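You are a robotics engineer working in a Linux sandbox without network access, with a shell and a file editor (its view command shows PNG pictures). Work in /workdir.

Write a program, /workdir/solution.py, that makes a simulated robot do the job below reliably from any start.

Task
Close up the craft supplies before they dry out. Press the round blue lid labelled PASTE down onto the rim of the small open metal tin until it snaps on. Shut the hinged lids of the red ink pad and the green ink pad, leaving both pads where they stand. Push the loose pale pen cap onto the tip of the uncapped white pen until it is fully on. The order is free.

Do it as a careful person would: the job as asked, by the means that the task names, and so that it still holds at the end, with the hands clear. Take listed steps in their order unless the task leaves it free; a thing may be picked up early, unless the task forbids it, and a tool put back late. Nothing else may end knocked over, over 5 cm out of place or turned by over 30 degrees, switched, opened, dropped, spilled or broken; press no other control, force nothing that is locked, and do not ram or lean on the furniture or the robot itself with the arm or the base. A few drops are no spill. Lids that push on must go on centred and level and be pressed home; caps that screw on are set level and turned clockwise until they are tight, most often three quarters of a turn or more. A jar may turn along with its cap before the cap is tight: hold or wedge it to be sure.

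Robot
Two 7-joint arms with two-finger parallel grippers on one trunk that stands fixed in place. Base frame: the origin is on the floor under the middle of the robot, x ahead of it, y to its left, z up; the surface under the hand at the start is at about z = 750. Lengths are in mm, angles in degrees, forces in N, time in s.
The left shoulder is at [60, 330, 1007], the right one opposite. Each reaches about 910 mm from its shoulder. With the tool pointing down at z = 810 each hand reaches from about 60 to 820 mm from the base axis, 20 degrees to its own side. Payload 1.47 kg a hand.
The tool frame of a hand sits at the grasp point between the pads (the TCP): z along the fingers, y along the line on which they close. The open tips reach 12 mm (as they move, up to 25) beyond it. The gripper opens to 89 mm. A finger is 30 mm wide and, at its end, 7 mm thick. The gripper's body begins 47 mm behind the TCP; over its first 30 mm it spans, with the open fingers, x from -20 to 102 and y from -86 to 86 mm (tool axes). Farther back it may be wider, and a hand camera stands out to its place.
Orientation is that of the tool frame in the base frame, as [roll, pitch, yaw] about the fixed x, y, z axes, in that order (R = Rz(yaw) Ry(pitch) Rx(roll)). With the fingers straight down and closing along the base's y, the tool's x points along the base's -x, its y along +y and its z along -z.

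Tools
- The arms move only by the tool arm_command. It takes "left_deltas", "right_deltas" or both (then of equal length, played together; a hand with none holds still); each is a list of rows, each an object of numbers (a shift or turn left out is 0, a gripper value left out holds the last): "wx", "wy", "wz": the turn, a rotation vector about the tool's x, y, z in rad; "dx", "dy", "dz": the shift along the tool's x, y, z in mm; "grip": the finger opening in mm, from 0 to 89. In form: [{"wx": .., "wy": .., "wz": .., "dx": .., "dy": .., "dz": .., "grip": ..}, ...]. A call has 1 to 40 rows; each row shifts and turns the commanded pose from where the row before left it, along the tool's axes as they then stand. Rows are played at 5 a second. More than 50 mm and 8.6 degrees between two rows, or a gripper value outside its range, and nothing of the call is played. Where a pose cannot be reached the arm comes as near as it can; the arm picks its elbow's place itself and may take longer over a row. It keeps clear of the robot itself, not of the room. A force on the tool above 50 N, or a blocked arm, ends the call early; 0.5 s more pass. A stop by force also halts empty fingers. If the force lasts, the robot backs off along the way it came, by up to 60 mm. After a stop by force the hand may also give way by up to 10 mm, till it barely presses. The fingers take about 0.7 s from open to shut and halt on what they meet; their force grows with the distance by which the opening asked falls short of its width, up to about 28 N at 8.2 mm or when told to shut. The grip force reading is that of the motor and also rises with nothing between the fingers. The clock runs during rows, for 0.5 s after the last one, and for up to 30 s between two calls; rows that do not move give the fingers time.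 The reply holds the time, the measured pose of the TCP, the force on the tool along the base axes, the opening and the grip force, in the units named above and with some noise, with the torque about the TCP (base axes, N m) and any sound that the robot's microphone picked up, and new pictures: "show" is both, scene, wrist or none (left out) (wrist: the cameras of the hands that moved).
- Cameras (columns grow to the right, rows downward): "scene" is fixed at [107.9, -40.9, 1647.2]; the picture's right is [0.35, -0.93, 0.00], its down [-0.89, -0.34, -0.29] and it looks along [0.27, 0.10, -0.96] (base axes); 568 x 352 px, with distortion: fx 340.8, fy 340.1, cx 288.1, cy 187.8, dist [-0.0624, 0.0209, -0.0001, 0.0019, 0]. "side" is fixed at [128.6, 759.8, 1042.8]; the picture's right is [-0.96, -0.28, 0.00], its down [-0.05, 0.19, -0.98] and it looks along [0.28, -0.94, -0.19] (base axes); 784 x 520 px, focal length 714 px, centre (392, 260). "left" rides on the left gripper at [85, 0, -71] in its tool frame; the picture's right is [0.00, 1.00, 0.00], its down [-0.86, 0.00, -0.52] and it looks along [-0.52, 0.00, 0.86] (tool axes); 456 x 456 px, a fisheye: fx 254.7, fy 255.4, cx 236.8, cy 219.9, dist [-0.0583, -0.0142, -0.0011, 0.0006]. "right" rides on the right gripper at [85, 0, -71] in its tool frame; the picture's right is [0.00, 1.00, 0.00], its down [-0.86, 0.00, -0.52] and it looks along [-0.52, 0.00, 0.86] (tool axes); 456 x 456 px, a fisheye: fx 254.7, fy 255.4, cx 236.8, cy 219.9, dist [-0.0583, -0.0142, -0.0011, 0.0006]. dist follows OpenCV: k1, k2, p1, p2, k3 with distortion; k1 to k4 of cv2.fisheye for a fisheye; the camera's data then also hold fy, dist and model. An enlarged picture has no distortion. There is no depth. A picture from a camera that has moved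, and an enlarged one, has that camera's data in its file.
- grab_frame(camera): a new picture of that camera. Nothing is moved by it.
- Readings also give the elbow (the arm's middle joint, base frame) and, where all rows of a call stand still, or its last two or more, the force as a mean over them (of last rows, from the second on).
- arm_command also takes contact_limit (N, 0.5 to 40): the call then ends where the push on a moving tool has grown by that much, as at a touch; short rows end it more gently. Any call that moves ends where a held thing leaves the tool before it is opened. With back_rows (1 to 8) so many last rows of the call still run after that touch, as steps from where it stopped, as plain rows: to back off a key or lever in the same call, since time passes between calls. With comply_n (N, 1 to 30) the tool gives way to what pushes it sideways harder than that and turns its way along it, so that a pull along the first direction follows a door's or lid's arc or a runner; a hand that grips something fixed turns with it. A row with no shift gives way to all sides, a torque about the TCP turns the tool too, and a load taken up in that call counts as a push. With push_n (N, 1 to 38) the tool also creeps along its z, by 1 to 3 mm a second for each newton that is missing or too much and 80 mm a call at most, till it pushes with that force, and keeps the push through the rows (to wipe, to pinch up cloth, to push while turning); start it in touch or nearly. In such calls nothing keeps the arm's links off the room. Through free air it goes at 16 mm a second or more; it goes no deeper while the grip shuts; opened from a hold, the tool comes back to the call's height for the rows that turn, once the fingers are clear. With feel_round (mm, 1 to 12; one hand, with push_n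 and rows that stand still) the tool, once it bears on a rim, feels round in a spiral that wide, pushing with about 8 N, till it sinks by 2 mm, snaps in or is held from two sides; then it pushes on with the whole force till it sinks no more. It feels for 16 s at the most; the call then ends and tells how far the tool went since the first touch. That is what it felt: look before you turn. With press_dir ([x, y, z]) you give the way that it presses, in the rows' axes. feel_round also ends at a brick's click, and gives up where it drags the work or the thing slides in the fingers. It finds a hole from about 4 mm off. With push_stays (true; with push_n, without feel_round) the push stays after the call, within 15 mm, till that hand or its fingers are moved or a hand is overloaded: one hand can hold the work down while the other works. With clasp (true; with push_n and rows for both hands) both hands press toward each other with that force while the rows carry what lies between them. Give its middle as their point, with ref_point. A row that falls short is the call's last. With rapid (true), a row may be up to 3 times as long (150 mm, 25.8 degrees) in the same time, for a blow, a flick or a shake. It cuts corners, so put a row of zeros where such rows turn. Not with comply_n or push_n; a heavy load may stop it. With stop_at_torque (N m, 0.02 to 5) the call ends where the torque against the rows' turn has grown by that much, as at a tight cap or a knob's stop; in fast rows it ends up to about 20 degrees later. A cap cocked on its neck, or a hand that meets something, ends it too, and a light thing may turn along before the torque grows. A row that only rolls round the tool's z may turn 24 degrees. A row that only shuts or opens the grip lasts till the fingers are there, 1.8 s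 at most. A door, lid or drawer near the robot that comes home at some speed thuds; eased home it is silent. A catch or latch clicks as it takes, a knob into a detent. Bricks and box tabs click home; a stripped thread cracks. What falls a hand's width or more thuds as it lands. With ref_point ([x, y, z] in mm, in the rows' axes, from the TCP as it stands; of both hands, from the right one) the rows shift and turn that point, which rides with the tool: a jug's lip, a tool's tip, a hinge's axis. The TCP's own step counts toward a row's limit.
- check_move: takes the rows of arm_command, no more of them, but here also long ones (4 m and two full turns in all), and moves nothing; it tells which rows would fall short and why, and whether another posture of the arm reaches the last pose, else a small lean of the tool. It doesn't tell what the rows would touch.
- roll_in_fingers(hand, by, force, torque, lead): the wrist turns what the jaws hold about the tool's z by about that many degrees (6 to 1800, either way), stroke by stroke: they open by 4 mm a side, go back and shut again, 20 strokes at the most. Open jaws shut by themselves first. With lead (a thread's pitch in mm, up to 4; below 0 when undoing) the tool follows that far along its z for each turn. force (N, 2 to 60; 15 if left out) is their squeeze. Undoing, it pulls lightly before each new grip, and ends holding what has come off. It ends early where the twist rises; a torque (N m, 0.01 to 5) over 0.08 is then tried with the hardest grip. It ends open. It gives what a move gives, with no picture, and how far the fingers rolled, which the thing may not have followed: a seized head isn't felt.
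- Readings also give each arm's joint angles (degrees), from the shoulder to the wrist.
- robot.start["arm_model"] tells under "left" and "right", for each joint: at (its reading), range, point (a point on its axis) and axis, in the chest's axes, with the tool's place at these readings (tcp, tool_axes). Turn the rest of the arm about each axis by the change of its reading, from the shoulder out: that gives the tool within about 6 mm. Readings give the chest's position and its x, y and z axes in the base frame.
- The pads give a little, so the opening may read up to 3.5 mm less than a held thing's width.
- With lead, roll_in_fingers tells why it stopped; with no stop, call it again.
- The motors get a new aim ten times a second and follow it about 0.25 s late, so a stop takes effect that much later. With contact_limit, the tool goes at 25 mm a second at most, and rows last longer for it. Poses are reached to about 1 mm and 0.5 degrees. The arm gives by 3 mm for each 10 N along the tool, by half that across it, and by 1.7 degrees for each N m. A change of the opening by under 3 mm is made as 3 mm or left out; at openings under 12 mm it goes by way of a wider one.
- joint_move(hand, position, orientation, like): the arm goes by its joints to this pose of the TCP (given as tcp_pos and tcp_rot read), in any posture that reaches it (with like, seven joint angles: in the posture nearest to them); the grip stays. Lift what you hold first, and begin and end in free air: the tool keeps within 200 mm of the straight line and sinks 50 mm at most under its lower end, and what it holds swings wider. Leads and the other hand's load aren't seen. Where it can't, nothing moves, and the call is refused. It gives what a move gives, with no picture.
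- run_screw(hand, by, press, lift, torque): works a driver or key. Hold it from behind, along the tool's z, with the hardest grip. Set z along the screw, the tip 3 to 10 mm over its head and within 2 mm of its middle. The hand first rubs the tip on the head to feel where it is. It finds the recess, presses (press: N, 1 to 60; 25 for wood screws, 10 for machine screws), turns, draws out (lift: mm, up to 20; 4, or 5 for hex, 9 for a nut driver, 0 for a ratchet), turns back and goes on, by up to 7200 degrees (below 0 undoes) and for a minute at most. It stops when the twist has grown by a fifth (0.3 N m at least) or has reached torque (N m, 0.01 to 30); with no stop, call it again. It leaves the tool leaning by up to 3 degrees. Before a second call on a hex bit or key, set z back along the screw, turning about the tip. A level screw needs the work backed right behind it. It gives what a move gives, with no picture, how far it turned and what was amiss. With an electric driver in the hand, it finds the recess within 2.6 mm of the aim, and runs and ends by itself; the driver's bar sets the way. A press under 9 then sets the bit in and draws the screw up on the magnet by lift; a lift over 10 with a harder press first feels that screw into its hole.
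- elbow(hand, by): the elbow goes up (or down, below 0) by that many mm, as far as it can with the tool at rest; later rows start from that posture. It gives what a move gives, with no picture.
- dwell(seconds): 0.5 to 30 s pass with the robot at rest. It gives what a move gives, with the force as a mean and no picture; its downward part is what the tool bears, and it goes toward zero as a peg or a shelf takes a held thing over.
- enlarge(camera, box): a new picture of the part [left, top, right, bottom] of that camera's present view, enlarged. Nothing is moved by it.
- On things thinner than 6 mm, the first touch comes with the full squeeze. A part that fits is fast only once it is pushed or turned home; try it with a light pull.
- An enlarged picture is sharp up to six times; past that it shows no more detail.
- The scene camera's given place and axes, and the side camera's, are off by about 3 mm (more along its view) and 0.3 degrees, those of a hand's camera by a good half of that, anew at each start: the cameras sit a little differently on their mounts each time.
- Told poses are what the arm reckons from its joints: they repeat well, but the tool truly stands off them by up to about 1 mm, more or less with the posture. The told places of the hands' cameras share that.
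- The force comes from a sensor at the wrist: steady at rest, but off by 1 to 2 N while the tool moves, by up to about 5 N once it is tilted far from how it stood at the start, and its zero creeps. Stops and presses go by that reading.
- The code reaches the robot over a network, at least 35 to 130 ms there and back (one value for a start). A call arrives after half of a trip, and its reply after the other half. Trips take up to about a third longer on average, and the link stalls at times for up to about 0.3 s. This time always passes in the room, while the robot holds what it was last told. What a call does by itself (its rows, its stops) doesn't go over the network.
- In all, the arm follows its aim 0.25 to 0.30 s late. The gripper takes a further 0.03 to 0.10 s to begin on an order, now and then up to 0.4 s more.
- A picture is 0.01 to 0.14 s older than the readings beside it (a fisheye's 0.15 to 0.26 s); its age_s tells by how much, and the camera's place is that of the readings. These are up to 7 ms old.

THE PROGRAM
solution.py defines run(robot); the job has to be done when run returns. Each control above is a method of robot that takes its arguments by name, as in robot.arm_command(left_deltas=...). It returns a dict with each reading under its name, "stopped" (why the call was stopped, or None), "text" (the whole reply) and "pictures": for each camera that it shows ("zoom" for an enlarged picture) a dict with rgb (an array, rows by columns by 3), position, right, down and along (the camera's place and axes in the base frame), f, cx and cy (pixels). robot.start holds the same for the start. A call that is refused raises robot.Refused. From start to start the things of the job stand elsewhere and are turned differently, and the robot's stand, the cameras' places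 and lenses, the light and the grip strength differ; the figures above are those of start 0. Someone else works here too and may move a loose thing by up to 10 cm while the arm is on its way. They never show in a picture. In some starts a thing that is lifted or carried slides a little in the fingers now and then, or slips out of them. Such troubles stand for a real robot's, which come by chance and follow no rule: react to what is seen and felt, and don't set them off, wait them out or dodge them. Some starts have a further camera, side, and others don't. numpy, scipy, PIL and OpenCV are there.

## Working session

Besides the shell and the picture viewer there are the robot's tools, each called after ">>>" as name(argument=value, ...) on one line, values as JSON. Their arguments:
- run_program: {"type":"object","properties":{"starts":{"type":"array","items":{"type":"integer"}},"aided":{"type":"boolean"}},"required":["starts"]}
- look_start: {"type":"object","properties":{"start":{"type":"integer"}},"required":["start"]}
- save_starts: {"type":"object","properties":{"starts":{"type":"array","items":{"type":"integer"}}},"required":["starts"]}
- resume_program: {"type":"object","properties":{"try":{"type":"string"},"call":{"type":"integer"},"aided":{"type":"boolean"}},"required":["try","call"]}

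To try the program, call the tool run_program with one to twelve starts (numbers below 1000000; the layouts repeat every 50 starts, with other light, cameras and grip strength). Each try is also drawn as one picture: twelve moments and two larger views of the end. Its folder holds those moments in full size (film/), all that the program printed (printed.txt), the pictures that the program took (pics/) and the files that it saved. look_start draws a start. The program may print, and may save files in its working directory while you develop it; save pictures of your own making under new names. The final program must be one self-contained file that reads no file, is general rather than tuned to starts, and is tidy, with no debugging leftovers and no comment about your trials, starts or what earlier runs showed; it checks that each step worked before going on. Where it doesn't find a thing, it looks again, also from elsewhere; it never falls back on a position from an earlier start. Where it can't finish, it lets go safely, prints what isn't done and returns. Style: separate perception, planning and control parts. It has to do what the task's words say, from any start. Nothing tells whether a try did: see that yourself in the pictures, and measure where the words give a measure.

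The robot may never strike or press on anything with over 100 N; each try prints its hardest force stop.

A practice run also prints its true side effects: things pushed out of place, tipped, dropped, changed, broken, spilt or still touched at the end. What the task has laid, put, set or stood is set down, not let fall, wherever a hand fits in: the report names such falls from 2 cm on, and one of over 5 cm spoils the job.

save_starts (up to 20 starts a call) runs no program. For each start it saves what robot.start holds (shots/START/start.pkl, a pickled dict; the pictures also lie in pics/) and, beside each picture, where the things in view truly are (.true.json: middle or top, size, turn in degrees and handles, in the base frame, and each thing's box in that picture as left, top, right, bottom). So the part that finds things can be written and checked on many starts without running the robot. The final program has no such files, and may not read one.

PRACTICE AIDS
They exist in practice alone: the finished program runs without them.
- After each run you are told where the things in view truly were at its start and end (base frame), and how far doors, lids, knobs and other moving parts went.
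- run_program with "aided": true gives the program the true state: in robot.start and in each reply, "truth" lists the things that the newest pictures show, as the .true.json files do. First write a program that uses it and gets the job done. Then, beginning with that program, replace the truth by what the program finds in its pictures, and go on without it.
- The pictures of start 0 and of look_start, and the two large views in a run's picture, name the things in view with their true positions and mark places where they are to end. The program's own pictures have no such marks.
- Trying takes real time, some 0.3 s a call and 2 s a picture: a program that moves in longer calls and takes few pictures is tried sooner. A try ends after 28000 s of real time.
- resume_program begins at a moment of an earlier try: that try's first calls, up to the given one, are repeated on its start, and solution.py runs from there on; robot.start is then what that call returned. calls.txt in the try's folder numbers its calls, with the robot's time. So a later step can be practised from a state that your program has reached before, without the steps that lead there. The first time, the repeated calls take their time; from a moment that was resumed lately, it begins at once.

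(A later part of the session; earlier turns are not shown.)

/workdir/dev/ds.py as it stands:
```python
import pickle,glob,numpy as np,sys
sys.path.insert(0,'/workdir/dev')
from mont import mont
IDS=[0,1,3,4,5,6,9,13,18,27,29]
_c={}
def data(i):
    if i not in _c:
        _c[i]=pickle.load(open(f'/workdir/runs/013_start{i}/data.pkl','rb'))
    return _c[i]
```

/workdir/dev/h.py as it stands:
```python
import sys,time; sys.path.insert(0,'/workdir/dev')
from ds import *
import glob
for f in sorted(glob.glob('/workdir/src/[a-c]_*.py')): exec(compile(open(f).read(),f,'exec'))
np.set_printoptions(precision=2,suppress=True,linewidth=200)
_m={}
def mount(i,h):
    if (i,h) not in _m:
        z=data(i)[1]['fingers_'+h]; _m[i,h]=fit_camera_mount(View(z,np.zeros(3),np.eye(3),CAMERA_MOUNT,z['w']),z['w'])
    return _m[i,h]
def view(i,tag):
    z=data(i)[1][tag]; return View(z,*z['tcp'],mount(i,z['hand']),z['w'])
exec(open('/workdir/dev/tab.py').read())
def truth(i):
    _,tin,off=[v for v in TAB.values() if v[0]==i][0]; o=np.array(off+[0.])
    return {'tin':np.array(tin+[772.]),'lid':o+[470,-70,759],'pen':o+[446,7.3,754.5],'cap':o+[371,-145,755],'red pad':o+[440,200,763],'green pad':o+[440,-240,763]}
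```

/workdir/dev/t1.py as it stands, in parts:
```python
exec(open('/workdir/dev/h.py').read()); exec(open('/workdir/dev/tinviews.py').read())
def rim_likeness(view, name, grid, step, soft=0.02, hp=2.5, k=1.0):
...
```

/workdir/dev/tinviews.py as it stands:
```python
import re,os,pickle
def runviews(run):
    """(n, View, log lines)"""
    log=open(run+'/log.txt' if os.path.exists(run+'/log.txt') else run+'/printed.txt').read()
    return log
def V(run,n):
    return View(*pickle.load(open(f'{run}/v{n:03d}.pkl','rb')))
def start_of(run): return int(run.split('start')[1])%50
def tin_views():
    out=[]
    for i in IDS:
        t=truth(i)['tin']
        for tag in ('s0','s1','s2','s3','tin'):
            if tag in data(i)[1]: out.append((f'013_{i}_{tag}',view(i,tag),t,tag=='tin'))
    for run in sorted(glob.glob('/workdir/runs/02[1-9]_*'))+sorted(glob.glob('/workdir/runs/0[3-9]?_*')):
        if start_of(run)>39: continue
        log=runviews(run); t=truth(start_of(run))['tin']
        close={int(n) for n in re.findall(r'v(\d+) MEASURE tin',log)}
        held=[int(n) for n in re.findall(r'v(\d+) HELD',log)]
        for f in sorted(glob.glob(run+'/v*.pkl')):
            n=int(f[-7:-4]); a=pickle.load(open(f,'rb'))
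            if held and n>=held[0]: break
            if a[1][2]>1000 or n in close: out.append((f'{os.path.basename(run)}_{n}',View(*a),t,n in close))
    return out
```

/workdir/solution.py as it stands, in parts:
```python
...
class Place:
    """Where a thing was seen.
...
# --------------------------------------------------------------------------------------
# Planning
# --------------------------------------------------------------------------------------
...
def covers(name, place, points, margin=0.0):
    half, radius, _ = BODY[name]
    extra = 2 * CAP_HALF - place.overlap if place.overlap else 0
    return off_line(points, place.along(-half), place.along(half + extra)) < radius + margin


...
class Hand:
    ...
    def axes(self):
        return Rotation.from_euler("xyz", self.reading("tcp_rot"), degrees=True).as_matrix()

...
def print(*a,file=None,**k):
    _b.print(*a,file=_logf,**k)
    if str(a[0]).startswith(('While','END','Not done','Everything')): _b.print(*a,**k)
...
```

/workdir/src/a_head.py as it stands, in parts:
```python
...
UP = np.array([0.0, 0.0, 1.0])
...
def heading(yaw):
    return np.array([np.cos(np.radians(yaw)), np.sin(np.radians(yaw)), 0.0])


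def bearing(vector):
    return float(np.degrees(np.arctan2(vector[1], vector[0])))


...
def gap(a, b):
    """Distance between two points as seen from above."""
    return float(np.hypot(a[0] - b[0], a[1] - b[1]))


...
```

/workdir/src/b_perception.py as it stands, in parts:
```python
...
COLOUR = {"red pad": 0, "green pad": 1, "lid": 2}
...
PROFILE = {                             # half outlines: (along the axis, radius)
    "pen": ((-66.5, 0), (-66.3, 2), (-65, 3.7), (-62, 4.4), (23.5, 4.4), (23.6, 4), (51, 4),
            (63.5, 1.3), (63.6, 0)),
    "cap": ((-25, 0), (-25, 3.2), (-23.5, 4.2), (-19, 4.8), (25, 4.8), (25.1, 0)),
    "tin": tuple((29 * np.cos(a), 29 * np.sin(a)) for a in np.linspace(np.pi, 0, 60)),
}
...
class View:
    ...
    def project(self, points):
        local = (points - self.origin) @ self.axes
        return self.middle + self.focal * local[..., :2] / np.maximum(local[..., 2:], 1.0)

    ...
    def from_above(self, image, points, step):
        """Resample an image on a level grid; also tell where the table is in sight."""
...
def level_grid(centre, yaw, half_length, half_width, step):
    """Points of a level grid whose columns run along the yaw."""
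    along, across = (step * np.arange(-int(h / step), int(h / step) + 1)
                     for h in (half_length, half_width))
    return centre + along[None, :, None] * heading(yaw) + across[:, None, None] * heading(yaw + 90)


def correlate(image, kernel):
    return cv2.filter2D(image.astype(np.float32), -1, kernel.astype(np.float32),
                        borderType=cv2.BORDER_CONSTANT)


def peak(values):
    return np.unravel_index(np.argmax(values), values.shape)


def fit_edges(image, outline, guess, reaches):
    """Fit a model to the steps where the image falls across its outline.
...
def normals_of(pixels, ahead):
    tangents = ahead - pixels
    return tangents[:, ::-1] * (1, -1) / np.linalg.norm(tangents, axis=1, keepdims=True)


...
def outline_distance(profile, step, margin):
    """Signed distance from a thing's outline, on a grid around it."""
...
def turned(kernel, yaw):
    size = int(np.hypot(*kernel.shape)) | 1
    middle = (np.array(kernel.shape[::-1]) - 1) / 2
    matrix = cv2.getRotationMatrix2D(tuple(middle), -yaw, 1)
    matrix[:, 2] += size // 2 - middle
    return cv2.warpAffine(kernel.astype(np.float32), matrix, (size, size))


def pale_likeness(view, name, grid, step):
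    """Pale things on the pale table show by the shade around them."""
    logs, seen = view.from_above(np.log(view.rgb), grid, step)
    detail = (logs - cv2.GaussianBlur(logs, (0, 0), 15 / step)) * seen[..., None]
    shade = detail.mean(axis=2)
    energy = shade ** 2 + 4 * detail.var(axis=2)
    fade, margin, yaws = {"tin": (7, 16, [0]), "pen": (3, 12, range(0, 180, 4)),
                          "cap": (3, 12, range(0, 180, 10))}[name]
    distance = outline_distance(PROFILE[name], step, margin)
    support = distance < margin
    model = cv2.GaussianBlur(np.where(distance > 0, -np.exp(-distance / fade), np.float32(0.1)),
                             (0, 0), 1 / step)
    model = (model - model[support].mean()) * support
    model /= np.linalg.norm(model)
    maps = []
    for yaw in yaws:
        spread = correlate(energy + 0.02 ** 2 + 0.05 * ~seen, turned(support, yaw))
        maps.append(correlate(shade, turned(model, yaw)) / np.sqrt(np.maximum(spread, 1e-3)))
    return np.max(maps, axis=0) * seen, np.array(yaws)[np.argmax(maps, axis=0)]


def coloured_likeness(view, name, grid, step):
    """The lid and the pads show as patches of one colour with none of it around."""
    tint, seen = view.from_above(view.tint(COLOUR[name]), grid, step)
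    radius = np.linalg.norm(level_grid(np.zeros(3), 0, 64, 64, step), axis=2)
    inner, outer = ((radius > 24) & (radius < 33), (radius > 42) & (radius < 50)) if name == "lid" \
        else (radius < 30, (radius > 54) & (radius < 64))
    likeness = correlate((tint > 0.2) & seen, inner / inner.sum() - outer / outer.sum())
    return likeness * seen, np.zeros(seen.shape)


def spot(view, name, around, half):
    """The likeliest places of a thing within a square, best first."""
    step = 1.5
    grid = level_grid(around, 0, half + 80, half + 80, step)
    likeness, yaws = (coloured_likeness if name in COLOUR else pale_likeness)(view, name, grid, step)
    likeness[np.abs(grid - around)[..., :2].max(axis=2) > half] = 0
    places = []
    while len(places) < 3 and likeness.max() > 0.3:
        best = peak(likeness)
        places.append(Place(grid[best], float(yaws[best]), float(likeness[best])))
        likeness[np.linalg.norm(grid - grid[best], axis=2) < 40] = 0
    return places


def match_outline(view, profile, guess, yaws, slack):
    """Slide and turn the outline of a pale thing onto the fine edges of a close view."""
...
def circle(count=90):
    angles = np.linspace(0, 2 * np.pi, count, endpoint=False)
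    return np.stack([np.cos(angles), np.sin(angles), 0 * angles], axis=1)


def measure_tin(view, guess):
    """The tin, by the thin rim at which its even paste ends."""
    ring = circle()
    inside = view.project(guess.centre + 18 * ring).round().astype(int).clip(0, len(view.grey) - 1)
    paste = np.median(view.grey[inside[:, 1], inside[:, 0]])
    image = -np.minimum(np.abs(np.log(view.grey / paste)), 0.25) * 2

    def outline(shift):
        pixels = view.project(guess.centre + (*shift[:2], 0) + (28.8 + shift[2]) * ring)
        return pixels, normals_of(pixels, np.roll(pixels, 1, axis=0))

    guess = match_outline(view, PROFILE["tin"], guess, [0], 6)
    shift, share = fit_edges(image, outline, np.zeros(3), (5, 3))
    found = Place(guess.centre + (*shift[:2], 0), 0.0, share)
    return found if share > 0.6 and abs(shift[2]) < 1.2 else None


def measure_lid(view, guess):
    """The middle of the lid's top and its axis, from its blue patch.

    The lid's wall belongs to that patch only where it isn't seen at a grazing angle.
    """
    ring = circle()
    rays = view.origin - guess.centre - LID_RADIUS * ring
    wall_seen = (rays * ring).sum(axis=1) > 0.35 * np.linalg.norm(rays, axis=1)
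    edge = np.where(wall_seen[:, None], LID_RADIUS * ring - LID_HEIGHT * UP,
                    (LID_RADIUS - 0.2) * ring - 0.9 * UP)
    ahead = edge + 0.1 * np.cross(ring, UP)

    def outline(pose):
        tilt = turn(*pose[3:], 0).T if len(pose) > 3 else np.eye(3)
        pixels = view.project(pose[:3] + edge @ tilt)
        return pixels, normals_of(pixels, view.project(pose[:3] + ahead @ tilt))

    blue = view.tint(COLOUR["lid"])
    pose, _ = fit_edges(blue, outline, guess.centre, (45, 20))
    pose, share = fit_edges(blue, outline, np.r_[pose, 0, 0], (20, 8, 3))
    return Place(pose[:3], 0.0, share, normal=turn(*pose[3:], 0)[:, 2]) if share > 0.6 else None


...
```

```bash
cat /tmp/bash_jobs.1000/bc7d1b35e005/stdout /tmp/bash_jobs.1000/bc7d1b35e005/stderr
```

```text
cap 013_0_s3           [ nan 0.4   nan 0.46  nan 0.38  nan 0.32] [ 601. -107.]
cap 013_5_s2           [ nan 0.34  nan 0.48  nan 0.41  nan 0.23] [559. 144.]
cap 013_6_s2           [ nan 0.32  nan 0.45  nan 0.42  nan 0.25] [680. 256.]
cap 013_9_s2           [0.63 0.36 0.47 0.23 0.5  0.19 0.55 0.2 ] [288. 380.]
cap 013_9_s3           [ nan 0.41  nan 0.46  nan 0.47  nan 0.28] [ 672. -117.]
cap 013_13_s2          [ nan 0.33  nan 0.47  nan 0.46  nan 0.23] [560.  92.]
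cap 013_29_s2          [ nan 0.33  nan 0.46  nan 0.44  nan 0.25] [678. 253.]
cap 021_start0_4       [0.48 0.28 0.54 0.35 0.51 0.33 0.51 0.29] [222.  -8.]
cap 021_start0_9       [0.47 0.29 0.5  0.33 0.45 0.25 0.48 0.3 ] [ 354. -203.]
cap 021_start1_9       [0.56 0.33 0.49 0.25 0.5  0.21 0.53 0.24] [ 433. -193.]
cap 022_start13_4      [0.46 0.33 0.51 0.22 0.5  0.2  0.48 0.2 ] [ 391. -338.]
cap 022_start13_9      [0.46 0.3  0.42 0.45 0.38 0.37 0.43 0.26] [522. 160.]
cap 022_start13_83     [0.4  0.4  0.4  0.32 0.34 0.31 0.4  0.26] [ 571. -217.]
cap 022_start13_102    [0.45 0.3  0.48 0.3  0.48 0.33 0.46 0.29] [ 398. -290.]
cap 022_start13_106    [0.45 0.32 0.43 0.48 0.4  0.38 0.43 0.27] [521. 160.]
cap 022_start25_4      [0.58 0.3  0.44 0.27 0.5  0.28 0.5  0.2 ] [272. -29.]
cap 022_start25_7      [0.3  0.3  0.28 0.25 0.24 0.28 0.28 0.19] [ 738. -292.]
cap 022_start25_9      [0.59 0.34 0.4  0.35 0.48 0.32 0.49 0.23] [271. 160.]
cap 022_start27_4      [0.48 0.27 0.51 0.22 0.52 0.17 0.49 0.17] [219.  -8.]
cap 022_start27_9      [0.48 0.3  0.44 0.24 0.39 0.2  0.45 0.23] [354. 201.]
cap 022_start5_4       [0.48 0.28 0.49 0.29 0.55 0.27 0.48 0.25] [223.  -7.]
cap 022_start5_9       [0.51 0.3  0.5  0.24 0.48 0.21 0.5  0.24] [356. 204.]
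cap 022_start5_13      [ nan 0.4   nan 0.5   nan 0.46  nan 0.28] [539. 180.]
cap [0.3  0.28 0.24 0.28] [0.54 0.51 0.51 0.52] [0.5  0.5  0.47 0.38]
pen 013_0_s3           [ nan 0.38  nan 0.56  nan 0.46  nan 0.38] [540. 230.]
pen 013_1_s3           [ nan 0.4   nan 0.57  nan 0.52  nan 0.36] [589. 179.]
pen 013_3_s3           [ nan 0.41  nan 0.54  nan 0.5   nan 0.33] [590. 180.]
pen 013_4_s0           [0.65 0.41 0.48 0.26 0.46 0.23 0.56 0.3 ] [ 369. -107.]
pen 013_4_s2           [0.55 0.28 0.48 0.42 0.44 0.29 0.51 0.24] [639. 281.]
pen 013_4_s3           [ nan 0.37  nan 0.46  nan 0.41  nan 0.33] [590. 181.]
pen 013_5_s2           [0.54 0.28 0.6  0.48 0.52 0.41 0.57 0.3 ] [539. 179.]
pen 013_5_s3           [ nan 0.42  nan 0.55  nan 0.44  nan 0.38] [540. 179.]
pen 013_6_s2           [0.53 0.29 0.56 0.53 0.51 0.41 0.54 0.3 ] [650. 238.]
pen 013_6_s3           [ nan 0.39  nan 0.53  nan 0.44  nan 0.37] [590. 130.]
pen 013_9_s1           [0.52 0.33 0.35 0.19 0.32 0.13 0.43 0.24] [ 669. -123.]
pen 013_9_s3           [0.52 0.33 0.32 0.61 0.32 0.6  0.42 0.37] [638. 226.]
pen 013_13_s2          [0.56 0.31 0.56 0.52 0.55 0.52 0.56 0.31] [539. 128.]
pen 013_13_s3          [ nan 0.41  nan 0.51  nan 0.38  nan 0.36] [540. 127.]
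pen 013_18_s2          [0.56 0.32 0.55 0.45 0.54 0.42 0.56 0.27] [651. 237.]
pen 013_18_s3          [ nan 0.44  nan 0.56  nan 0.49  nan 0.39] [590. 129.]
pen 013_27_s2          [0.61 0.33 0.61 0.49 0.57 0.48 0.61 0.3 ] [540. 179.]
pen 013_27_s3          [ nan 0.43  nan 0.56  nan 0.45  nan 0.38] [540. 180.]
pen 013_29_s0          [0.65 0.43 0.48 0.19 0.4  0.22 0.56 0.3 ] [ 371. -180.]
pen 013_29_s2          [0.54 0.29 0.64 0.5  0.54 0.39 0.58 0.29] [650. 236.]
pen 013_29_s3          [ nan 0.41  nan 0.58  nan 0.48  nan 0.39] [591. 130.]
pen 022_start13_13     [ nan 0.38  nan 0.52  nan 0.49  nan 0.36] [539. 130.]
pen 022_start13_109    [ nan 0.37  nan 0.53  nan 0.5   nan 0.36] [539. 130.]
pen 022_start13_140    [ nan 0.38  nan 0.49  nan 0.35  nan 0.33] [536. 129.]
pen 022_start13_143    [ nan 0.4   nan 0.51  nan 0.43  nan 0.35] [539. 131.]
pen 022_start18_13     [ nan 0.34  nan 0.49  nan 0.51  nan 0.3 ] [586. 130.]
pen 022_start25_9      [0.7  0.43 0.47 0.28 0.46 0.24 0.58 0.25] [415.  25.]
pen 022_start25_13     [0.75 0.37 0.6  0.46 0.54 0.4  0.67 0.3 ] [638. 180.]
pen [0.5  0.32 0.32 0.42] [0.64 0.56 0.51 0.6 ] [0.44 0.61 0.6  0.39]

real	10m4.500s
user	9m52.811s
sys	0m4.307s
```

```bash
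cd /workdir; python3 - <<'E'
s=open('src/b_perception.py').read()
a=s.index('def pale_likeness'); b=s.index('def coloured_likeness')
s=s[:a]+'''def shade_likeness(view, name, grid, step):
    """The pale pen and cap show on the pale table by the shade around them."""
    logs, seen = view.from_above(np.log(view.rgb), grid, step)
    plain = (seen & ~ndimage.binary_dilation(ndimage.binary_opening(is_vivid(logs), iterations=2), iterations=2))
    weight = plain[..., None] * np.ones(3, np.float32)
    table = cv2.GaussianBlur(logs * weight, (0, 0), 15 / step) / cv2.GaussianBlur(weight + 1e-3, (0, 0), 15 / step)
    detail = (logs - table) * weight
    shade = detail.mean(axis=2)
    energy = shade ** 2 + 4 * detail.var(axis=2) + 0.02 ** 2 + 0.05 * ~plain
    distance = outline_distance(PROFILE[name], step, 12)
    support = distance < 12
    model = cv2.GaussianBlur(np.where(distance > 0, -np.exp(-distance / 3), np.float32(0.1)), (0, 0), 1 / step)
    model = (model - model[support].mean()) * support
    model /= np.linalg.norm(model)
    yaws = np.arange(0.0, 180, 4 if name == "pen" else 10)
    maps = [correlate(shade, turned(model, yaw)) / np.sqrt(correlate(energy, turned(support, yaw)).clip(1e-3))
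            for yaw in yaws]
    return np.max(maps, axis=0) * seen, yaws[np.argmax(maps, axis=0)]


def rim_likeness(view, name, grid, step):
    """The tin shows as an even, pale disc with an edge all round."""
    logs, seen = view.from_above(np.log(view.rgb), grid, step)
    shade = logs.mean(axis=2)
    down, right = np.gradient(cv2.GaussianBlur(shade, (0, 0), 0.5) - cv2.GaussianBlur(shade, (0, 0), 2.5))
    slope = (right + 1j * down) * seen
    edges = slope ** 2 / (np.abs(slope) ** 2 + 0.02 ** 2)       # squared, so that the sign doesn't count
    offsets = level_grid(np.zeros(3), 0, 34, 34, step) @ (1, 1j, 0)
    rim = np.exp(-(np.abs(offsets) - 29.3) ** 2 + 2j * np.angle(offsets))
    disc = np.abs(offsets) < 22
    likeness = (correlate(edges.real, rim.real) + correlate(edges.imag, rim.imag)) / np.abs(rim).sum()
    flaws = correlate(np.abs(edges) + is_vivid(logs) + 0.5 * ~seen, disc / disc.sum())
    return likeness - flaws, np.zeros(seen.shape)


'''+s[b:]
s=s.replace('''def peak(values):''','''def is_vivid(logs):
    """Where a picture is too dark or too colourful for the table or a pale thing."""
    return (logs.std(axis=2) > 0.15) | (logs.mean(axis=2) < -0.9)


def peak(values):''')
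s=s.replace('''    likeness, yaws = (coloured_likeness if name in COLOUR else pale_likeness)(view, name, grid, step)
''','''    cue = coloured_likeness if name in COLOUR else rim_likeness if name == "tin" else shade_likeness
    likeness, yaws = cue(view, name, grid, step)
''')
a=s.index('def measure_tin'); b=s.index('def measure_lid')
s=s[:a]+'''def measure_tin(view, guess):
    """The tin, by the thin rim at which its smooth paste ends."""
    guess, ring = match_outline(view, PROFILE["tin"], guess, [0], 6), circle()
    outside = cv2.fillConvexPoly(np.ones(view.grey.shape, np.uint8),
                                 view.project(guess.centre + 25 * ring).astype(np.int32), 0)
    nearest = ndimage.distance_transform_edt(outside, return_distances=False, return_indices=True)
    paste = cv2.GaussianBlur(view.grey, (0, 0), 2)[tuple(nearest)]
    image = -np.minimum(np.abs(np.log(view.grey / paste)), 0.25) * 2

    def outline(shift):
        pixels = view.project(guess.centre + (*shift[:2], 0) + (28.8 + shift[2]) * ring)
        return pixels, normals_of(pixels, np.roll(pixels, 1, axis=0))

    shift, share = fit_edges(image, outline, np.zeros(3), (5, 3))
    found = Place(guess.centre + (*shift[:2], 0), 0.0, share)
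    return found if share > 0.55 and abs(shift[2]) < 1.2 else None


'''+s[b:]
open('src/b_perception.py','w').write(s)
E
cat > dev/t2.py <<'E'
exec(open('/workdir/dev/h.py').read()); exec(open('/workdir/dev/tinviews.py').read())
import importlib.util
old={}; src=open('/workdir/runs/022_start5/solution.py').read(); exec(src[:src.index('# Planning')],old)
views=[(n,v,int(n.split('_')[1].replace('start',''))%50) for n,v,t,c in tin_views() if not c]
views=[v for v in views if not v[0].startswith('013') or v[0].endswith(('s0','s3'))]
for name in ('cap','pen'):
  res=[]
  for n,v,i in views[::1 if name=='cap' else 3]:
    T=truth(i); t=T[name]
    ray=v.axes[:,2]; c=v.origin+ray*(t[2]-v.origin[2])/ray[2]
    grid=level_grid(c,0,270,270,1.5)
    px=v.project(t+{'cap':30,'pen':70}[name]*circle(12)); inview=(px>0).all() and (px<455).all() and v.clear[px[:,1].astype(int),px[:,0].astype(int)].all()
    d=np.linalg.norm(grid-t,axis=2)
    reach=(grid[...,0]<740)&(np.abs(grid[...,1])<380)&~covers('pen',Place(T['pen'],-12),grid,10)
    o=[]
    for L in (old['pale_likeness'](v,name,grid,1.5)[0],shade_likeness(v,name,grid,1.5)[0]):
        a=L[d<8].max() if inview and (d<8).any() else np.nan
        M=np.where((d>40)&reach,L,-1); o+=[a,M.max()]
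    res.append(o)
    if inview and min(o[0],o[2])<0.5 or o[3]>0.42: print(name,'%-18s'%n,np.round(o,2),grid[peak(M)][:2].round())
  res=np.array(res); print(name,np.nanmin(res[:,::2],0),np.nanmean(res[:,::2],0),res[:,1::2].max(0))
E
time python3 dev/t2.py
```

```text
cap 013_18_s3          [ nan 0.43  nan 0.43] [573. 162.]
cap 021_start0_4       [0.48 0.28 0.48 0.21] [352. -69.]
cap 021_start0_9       [0.47 0.29 0.47 0.29] [379.  76.]
cap 021_start0_15      [nan 0.5 nan 0.5] [521. 260.]
cap 021_start0_17      [ nan 0.46  nan 0.47] [716. 378.]
cap 022_start13_4      [0.46 0.33 0.46 0.28] [358. -50.]
cap 022_start13_9      [0.46 0.3  0.46 0.31] [524. 160.]
cap 022_start13_15     [ nan 0.44  nan 0.44] [522. 162.]
cap 022_start13_17     [ nan 0.44  nan 0.43] [718. 279.]
cap 022_start13_83     [0.4 0.4 0.4 0.4] [ 573. -217.]
cap 022_start13_102    [0.45 0.3  0.45 0.28] [356. -50.]
cap 022_start13_106    [0.45 0.32 0.45 0.32] [510. 151.]
cap 022_start13_111    [ nan 0.43  nan 0.43] [521. 166.]
cap 022_start13_113    [ nan 0.44  nan 0.43] [718. 279.]
cap 022_start25_7      [0.3  0.3  0.3  0.27] [ 698. -273.]
cap 022_start27_4      [0.48 0.27 0.48 0.22] [ 349. -116.]
cap 022_start27_9      [0.48 0.3  0.48 0.3 ] [372.  -3.]
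cap 022_start27_15     [ nan 0.48  nan 0.48] [522. 213.]
cap 022_start27_17     [ nan 0.42  nan 0.42] [717. 329.]
cap 022_start5_4       [0.48 0.28 0.48 0.21] [ 352. -120.]
cap 022_start5_15      [ nan 0.47  nan 0.47] [521. 212.]
cap 022_start5_17      [ nan 0.43  nan 0.43] [717. 329.]
cap [0.3 0.3] [0.54 0.54] [0.5 0.5]
pen 013_1_s3           [ nan 0.4   nan 0.46] [661. 330.]
pen 013_5_s3           [ nan 0.42  nan 0.47] [612. 329.]
pen 013_9_s0           [0.5 0.4 0.5 0.4] [420. -53.]
pen 013_13_s3          [ nan 0.41  nan 0.44] [610. 278.]
pen 021_start1_9       [0.78 0.43 0.77 0.43] [365.  23.]
pen 021_start1_17      [ nan 0.35  nan 0.45] [702. 355.]
pen 022_start10_9      [0.78 0.43 0.78 0.43] [366.  24.]
pen 022_start10_17     [ nan 0.36  nan 0.49] [663. 331.]
pen 022_start13_17     [ nan 0.4   nan 0.45] [613. 282.]
pen [0.5 0.5] [0.68 0.68] [0.43 0.49]
real	1m54.444s
user	1m52.844s
sys	0m2.048s
```

```bash
cd /workdir; grep -h "MEASURE cap\|LEADS cap" runs/021*/printed.txt runs/022*/log.txt | cut -c1-160
cat > dev/t3.py <<'E'
exec(open('/workdir/dev/h.py').read()); exec(open('/workdir/dev/tinviews.py').read())
views=[(n,v,int(n.split('_')[1].replace('start',''))%50) for n,v,t,c in tin_views() if not c]
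views=[v for v in views if not v[0].startswith('013')]
for name in ('cap',):
  good,bad=[],[]
  for n,v,i in views:
    T=truth(i); t=T[name]
    ray=v.axes[:,2]; c=v.origin+ray*(t[2]-v.origin[2])/ray[2]; c=v.origin+ (t[2]-v.origin[2])*UP+ 123*heading(bearing(ray))
    for p in spot(v,name,c,190):
        if covers('pen',Place(T['pen'],-12),p.centre,3): continue
        f=match_outline(v,PROFILE[name],p,p.yaw+np.array([-4,0,4,176,180,184]),3)
        (good if gap(p.centre,t)<10 else bad).append((p.score,f.score,*p.centre[:2]))
  good,bad=np.array(good),np.array(bad)
  print(good[np.argsort(good[:,:2].sum(1))][:8]); print(bad[np.argsort(-bad[:,:2].sum(1))][:12])
E
time python3 dev/t3.py
```

```text
   LEADS cap [([320.0, -91.0], 0.47), ([716.0, 378.0], 0.45), ([520.0, 262.0], 0.43)]
   v126 MEASURE cap [320.0, -91.0, 755.0] -> [319.8, -96.5, 755.0] y90.0 s0.70 o0 ov0 n[0.0, 0.0]  T[321.0, -95.0, 755.0] y-180.0 t90
   LEADS cap [([370.0, -147.0], 0.56), ([465.0, -230.0], 0.42), ([770.0, 328.0], 0.41)]
   v124 MEASURE cap [370.0, -147.0, 755.0] -> [369.5, -146.2, 755.0] y90.0 s0.72 o0 ov0 n[0.0, 0.0]  T[371.0, -145.0, 755.0] y-180.0 t90
   LEADS cap [([369.0, -146.0], 0.56), ([768.0, 328.0], 0.43), ([465.0, -229.0], 0.42)]
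   v148 MEASURE cap [369.0, -146.0, 755.0] -> [369.8, -145.8, 755.0] y90.0 s0.71 o0 ov0 n[0.0, 0.0]  T[371.0, -145.0, 755.0] y-180.0 t90
   LEADS cap [([318.0, -194.0], 0.44), ([717.0, 280.0], 0.43), ([756.0, 214.0], 0.4)]
   v232 MEASURE cap [318.0, -194.0, 755.0] -> [320.2, -195.2, 755.0] y90.0 s0.71 o0 ov0 n[0.0, 0.0]  T[321.0, -195.0, 755.0] y-180.0 t90
   LEADS cap [([368.0, -194.0], 0.52), ([766.0, 278.0], 0.43), ([464.0, -282.0], 0.42)]
   v123 MEASURE cap [368.0, -194.0, 755.0] -> [369.5, -196.0, 755.0] y90.0 s0.71 o0 ov0 n[0.0, 0.0]  T[371.0, -195.0, 755.0] y-180.0 t90
   LEADS cap [([418.0, -146.0], 0.61), ([618.0, 210.0], 0.37), ([690.0, 300.0], 0.32)]
   v122 MEASURE cap [418.0, -146.0, 755.0] -> [420.2, -145.8, 755.0] y90.0 s0.71 o0 ov0 n[0.0, 0.0]  T[421.0, -145.0, 755.0] y-180.0 t90
   LEADS cap [([320.0, -142.0], 0.47), ([718.0, 328.0], 0.43), ([522.0, 212.0], 0.43)]
   v146 MEASURE cap [320.0, -142.0, 755.0] -> [319.2, -145.8, 755.0] y90.0 s0.71 o0 ov0 n[0.0, 0.0]  T[321.0, -145.0, 755.0] y-180.0 t90
   LEADS cap [([320.0, -144.0], 0.5), ([717.0, 328.0], 0.45), ([520.0, 212.0], 0.44)]
   v254 MEASURE cap [320.0, -144.0, 755.0] -> [321.0, -145.5, 755.0] y90.0 s0.73 o0 ov0 n[0.0, 0.0]  T[321.0, -145.0, 755.0] y-180.0 t90
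[[   0.31    0.57  418.52 -144.52]
 [   0.44    0.63  319.31 -187.15]
 [   0.46    0.62  319.78  -91.7 ]
 [   0.45    0.64  317.51 -195.07]
 [   0.44    0.68  318.18 -194.47]
 [   0.47    0.67  319.74  -96.09]
 [   0.49    0.66  319.2  -146.27]
 [   0.48    0.68  317.55 -145.33]]
[[   0.4     0.67  396.   -287.11]
 [   0.34    0.72  751.7   357.82]
 [   0.38    0.64  678.2   309.82]
 [   0.34    0.66  703.    391.26]
 [   0.35    0.64  578.55  260.69]
 [   0.35    0.61  578.79  261.09]
 [   0.46    0.48  715.24  378.74]
 [   0.43    0.49  716.5   328.26]
 [   0.44    0.48  718.29  279.09]
 [   0.43    0.49  520.95  212.49]
 [   0.44    0.48  521.51  260.28]
 [   0.42    0.49  717.25  330.14]]
real	0m40.137s
user	0m39.325s
sys	0m1.048s
```

```bash
cd /workdir; cat > dev/t3.py <<'E'
exec(open('/workdir/dev/h.py').read()); exec(open('/workdir/dev/tinviews.py').read())
views=[(n,v,int(n.split('_')[1].replace('start',''))%50) for n,v,t,c in tin_views() if not c]
def cl(view, name, grid, step, k):
    rgb, seen = view.from_above(view.rgb, grid, step)
    patch = rgb[..., COLOUR[name]] > k * np.delete(rgb, COLOUR[name], axis=2).max(axis=2)
    radius = np.linalg.norm(level_grid(np.zeros(3), 0, 64, 64, step), axis=2)
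    inner, outer = ((radius > 24) & (radius < 33), (radius > 42) & (radius < 50)) if name == "lid" \
        else (radius < 30, (radius > 54) & (radius < 64))
    likeness = correlate(patch & seen, inner / inner.sum() - outer / outer.sum())
    return likeness * seen
shut=[]
for run in sorted(glob.glob('runs/02[12]*')):
    log=runviews(run)
    for n,name in re.findall(r'v(\d+) MEASURE (\w+ pad|lid)',log): shut.append((run+n+name,V(run,int(n)),start_of(run)))
for name in COLOUR:
  res=[]
  for n,v,i in views+[s for s in shut if s[0].endswith(name) and name!='lid']:
    T=truth(i); t=T[name]
    ray=v.axes[:,2]; c=v.origin+ray*(t[2]-v.origin[2])/ray[2]
    grid=level_grid(c,0,270,270,1.5)
    px=v.project(t+40*circle(12)); inview=(px>0).all() and (px<455).all() and v.clear[px[:,1].astype(int),px[:,0].astype(int)].all()
    if n.startswith('022_start13') and int(n.split('_')[-1])>50 and name=='lid': continue
    d=np.linalg.norm(grid-t,axis=2)
    reach=(grid[...,0]<780)&(np.abs(grid[...,1])<440)
    o=[]
    for L in (coloured_likeness(v,name,grid,1.5)[0],cl(v,name,grid,1.5,1.25),cl(v,name,grid,1.5,1.35),cl(v,name,grid,1.5,1.5)):
        a=L[d<15].max() if inview and (d<8).any() else np.nan
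        M=np.where((d>60)&reach,L,-1); o+=[a,M.max()]
    res.append(o)
    if inview and min(o[::2])<0.5 and name!='lid': print(name,'%-18s'%n,np.round(o,2),grid[peak(M)][:2].round())
  res=np.array(res); print(name,np.nanmin(res[:,::2],0),np.nanmean(res[:,::2],0),res[:,1::2].max(0))
E
time python3 dev/t3.py
```

```text
red pad [0.69 0.69 0.69 0.69] [0.89 0.91 0.9  0.88] [0.86 0.93 0.27 0.25]
green pad 013_0_s0           [0.83 0.   0.88 0.02 0.82 0.01 0.01 0.  ] [ 642. -208.]
green pad 013_1_s0           [0.82 0.   0.89 0.01 0.82 0.   0.04 0.01] [ 416. -185.]
green pad 013_3_s0           [0.83 0.   0.9  0.01 0.83 0.   0.23 0.  ] [ 680. -254.]
green pad 013_4_s0           [0.84 0.01 0.89 0.01 0.84 0.01 0.32 0.  ] [ 679. -241.]
green pad 013_5_s0           [0.83 0.01 0.88 0.02 0.85 0.01 0.19 0.  ] [ 370. -183.]
green pad 013_6_s0           [0.82 0.   0.88 0.01 0.83 0.   0.05 0.  ] [ 681. -279.]
green pad 013_9_s0           [0.84 0.   0.91 0.   0.84 0.   0.15 0.  ] [ 356. -189.]
green pad 013_9_s1           [0.69 0.04 0.72 0.1  0.69 0.07 0.13 0.03] [ 780. -396.]
green pad 013_13_s0          [0.82 0.   0.88 0.01 0.83 0.   0.05 0.  ] [ 637. -301.]
green pad 013_18_s0          [0.82 0.   0.89 0.01 0.82 0.   0.01 0.  ] [ 408. -240.]
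green pad 013_27_s0          [0.84 0.   0.88 0.02 0.84 0.   0.17 0.  ] [ 682. -246.]
green pad 013_29_s0          [0.81 0.   0.88 0.01 0.8  0.   0.01 0.  ] [ 448. -350.]
green pad 021_start0_4       [0.86 0.   0.88 0.   0.85 0.   0.   0.  ] [  -8. -440.]
green pad 021_start1_4       [0.86 0.   0.86 0.   0.86 0.   0.05 0.  ] [ 227. -240.]
green pad 021_start1_7       [0.42 0.16 0.6  0.14 0.48 0.16 0.02 0.05] [ 725. -432.]
green pad 022_start10_4      [0.83 0.   0.86 0.   0.79 0.   0.   0.  ] [ -10. -439.]
green pad 022_start10_7      [0.45 0.13 0.53 0.14 0.46 0.12 0.   0.05] [ 725. -431.]
green pad 022_start13_4      [0.87 0.   0.88 0.   0.87 0.   0.04 0.  ] [ 384. -352.]
green pad 022_start18_4      [0.86 0.   0.89 0.   0.86 0.   0.02 0.  ] [ 428. -349.]
green pad 022_start18_7      [0.45 0.18 0.61 0.16 0.48 0.18 0.15 0.04] [ 458. -348.]
green pad 022_start25_4      [0.86 0.   0.89 0.   0.86 0.   0.13 0.  ] [ 466. -185.]
green pad 022_start25_7      [0.38 0.05 0.65 0.06 0.38 0.08 0.   0.03] [ 746. -238.]
green pad 022_start27_4      [0.86 0.   0.88 0.   0.85 0.   0.   0.  ] [ 176. -258.]
green pad 022_start5_4       [0.86 0.   0.87 0.   0.85 0.   0.   0.  ] [ 366. -184.]
green pad runs/021_start0019green pad [0.86 0.   0.88 0.   0.86 0.   0.05 0.  ] [ 389. -250.]
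green pad runs/021_start1020green pad [0.87 0.   0.88 0.   0.88 0.   0.19 0.  ] [ 444. -301.]
green pad runs/022_start10020green pad [0.86 0.   0.88 0.   0.86 0.   0.   0.  ] [ 103. -439.]
green pad runs/022_start13020green pad [0.87 0.   0.88 0.   0.88 0.   0.35 0.  ] [ 478. -307.]
green pad runs/022_start18020green pad [0.86 0.   0.87 0.   0.86 0.   0.05 0.  ] [ 433. -350.]
green pad runs/022_start25020green pad [0.88 0.   0.88 0.   0.88 0.   0.05 0.  ] [ 480. -299.]
green pad runs/022_start27020green pad [0.86 0.   0.87 0.   0.86 0.   0.19 0.  ] [ 365. -185.]
green pad runs/022_start5020green pad [0.88 0.   0.88 0.   0.88 0.   0.4  0.  ] [ 478. -251.]
green pad [0.38 0.53 0.38 0.  ] [0.79 0.83 0.79 0.25] [0.87 0.23 0.21 0.14]
lid [0.14 0.18 0.08 0.  ] [0.77 0.89 0.68 0.  ] [0.09 0.1  0.08 0.01]
real	0m39.903s
user	0m39.640s
sys	0m2.591s
```

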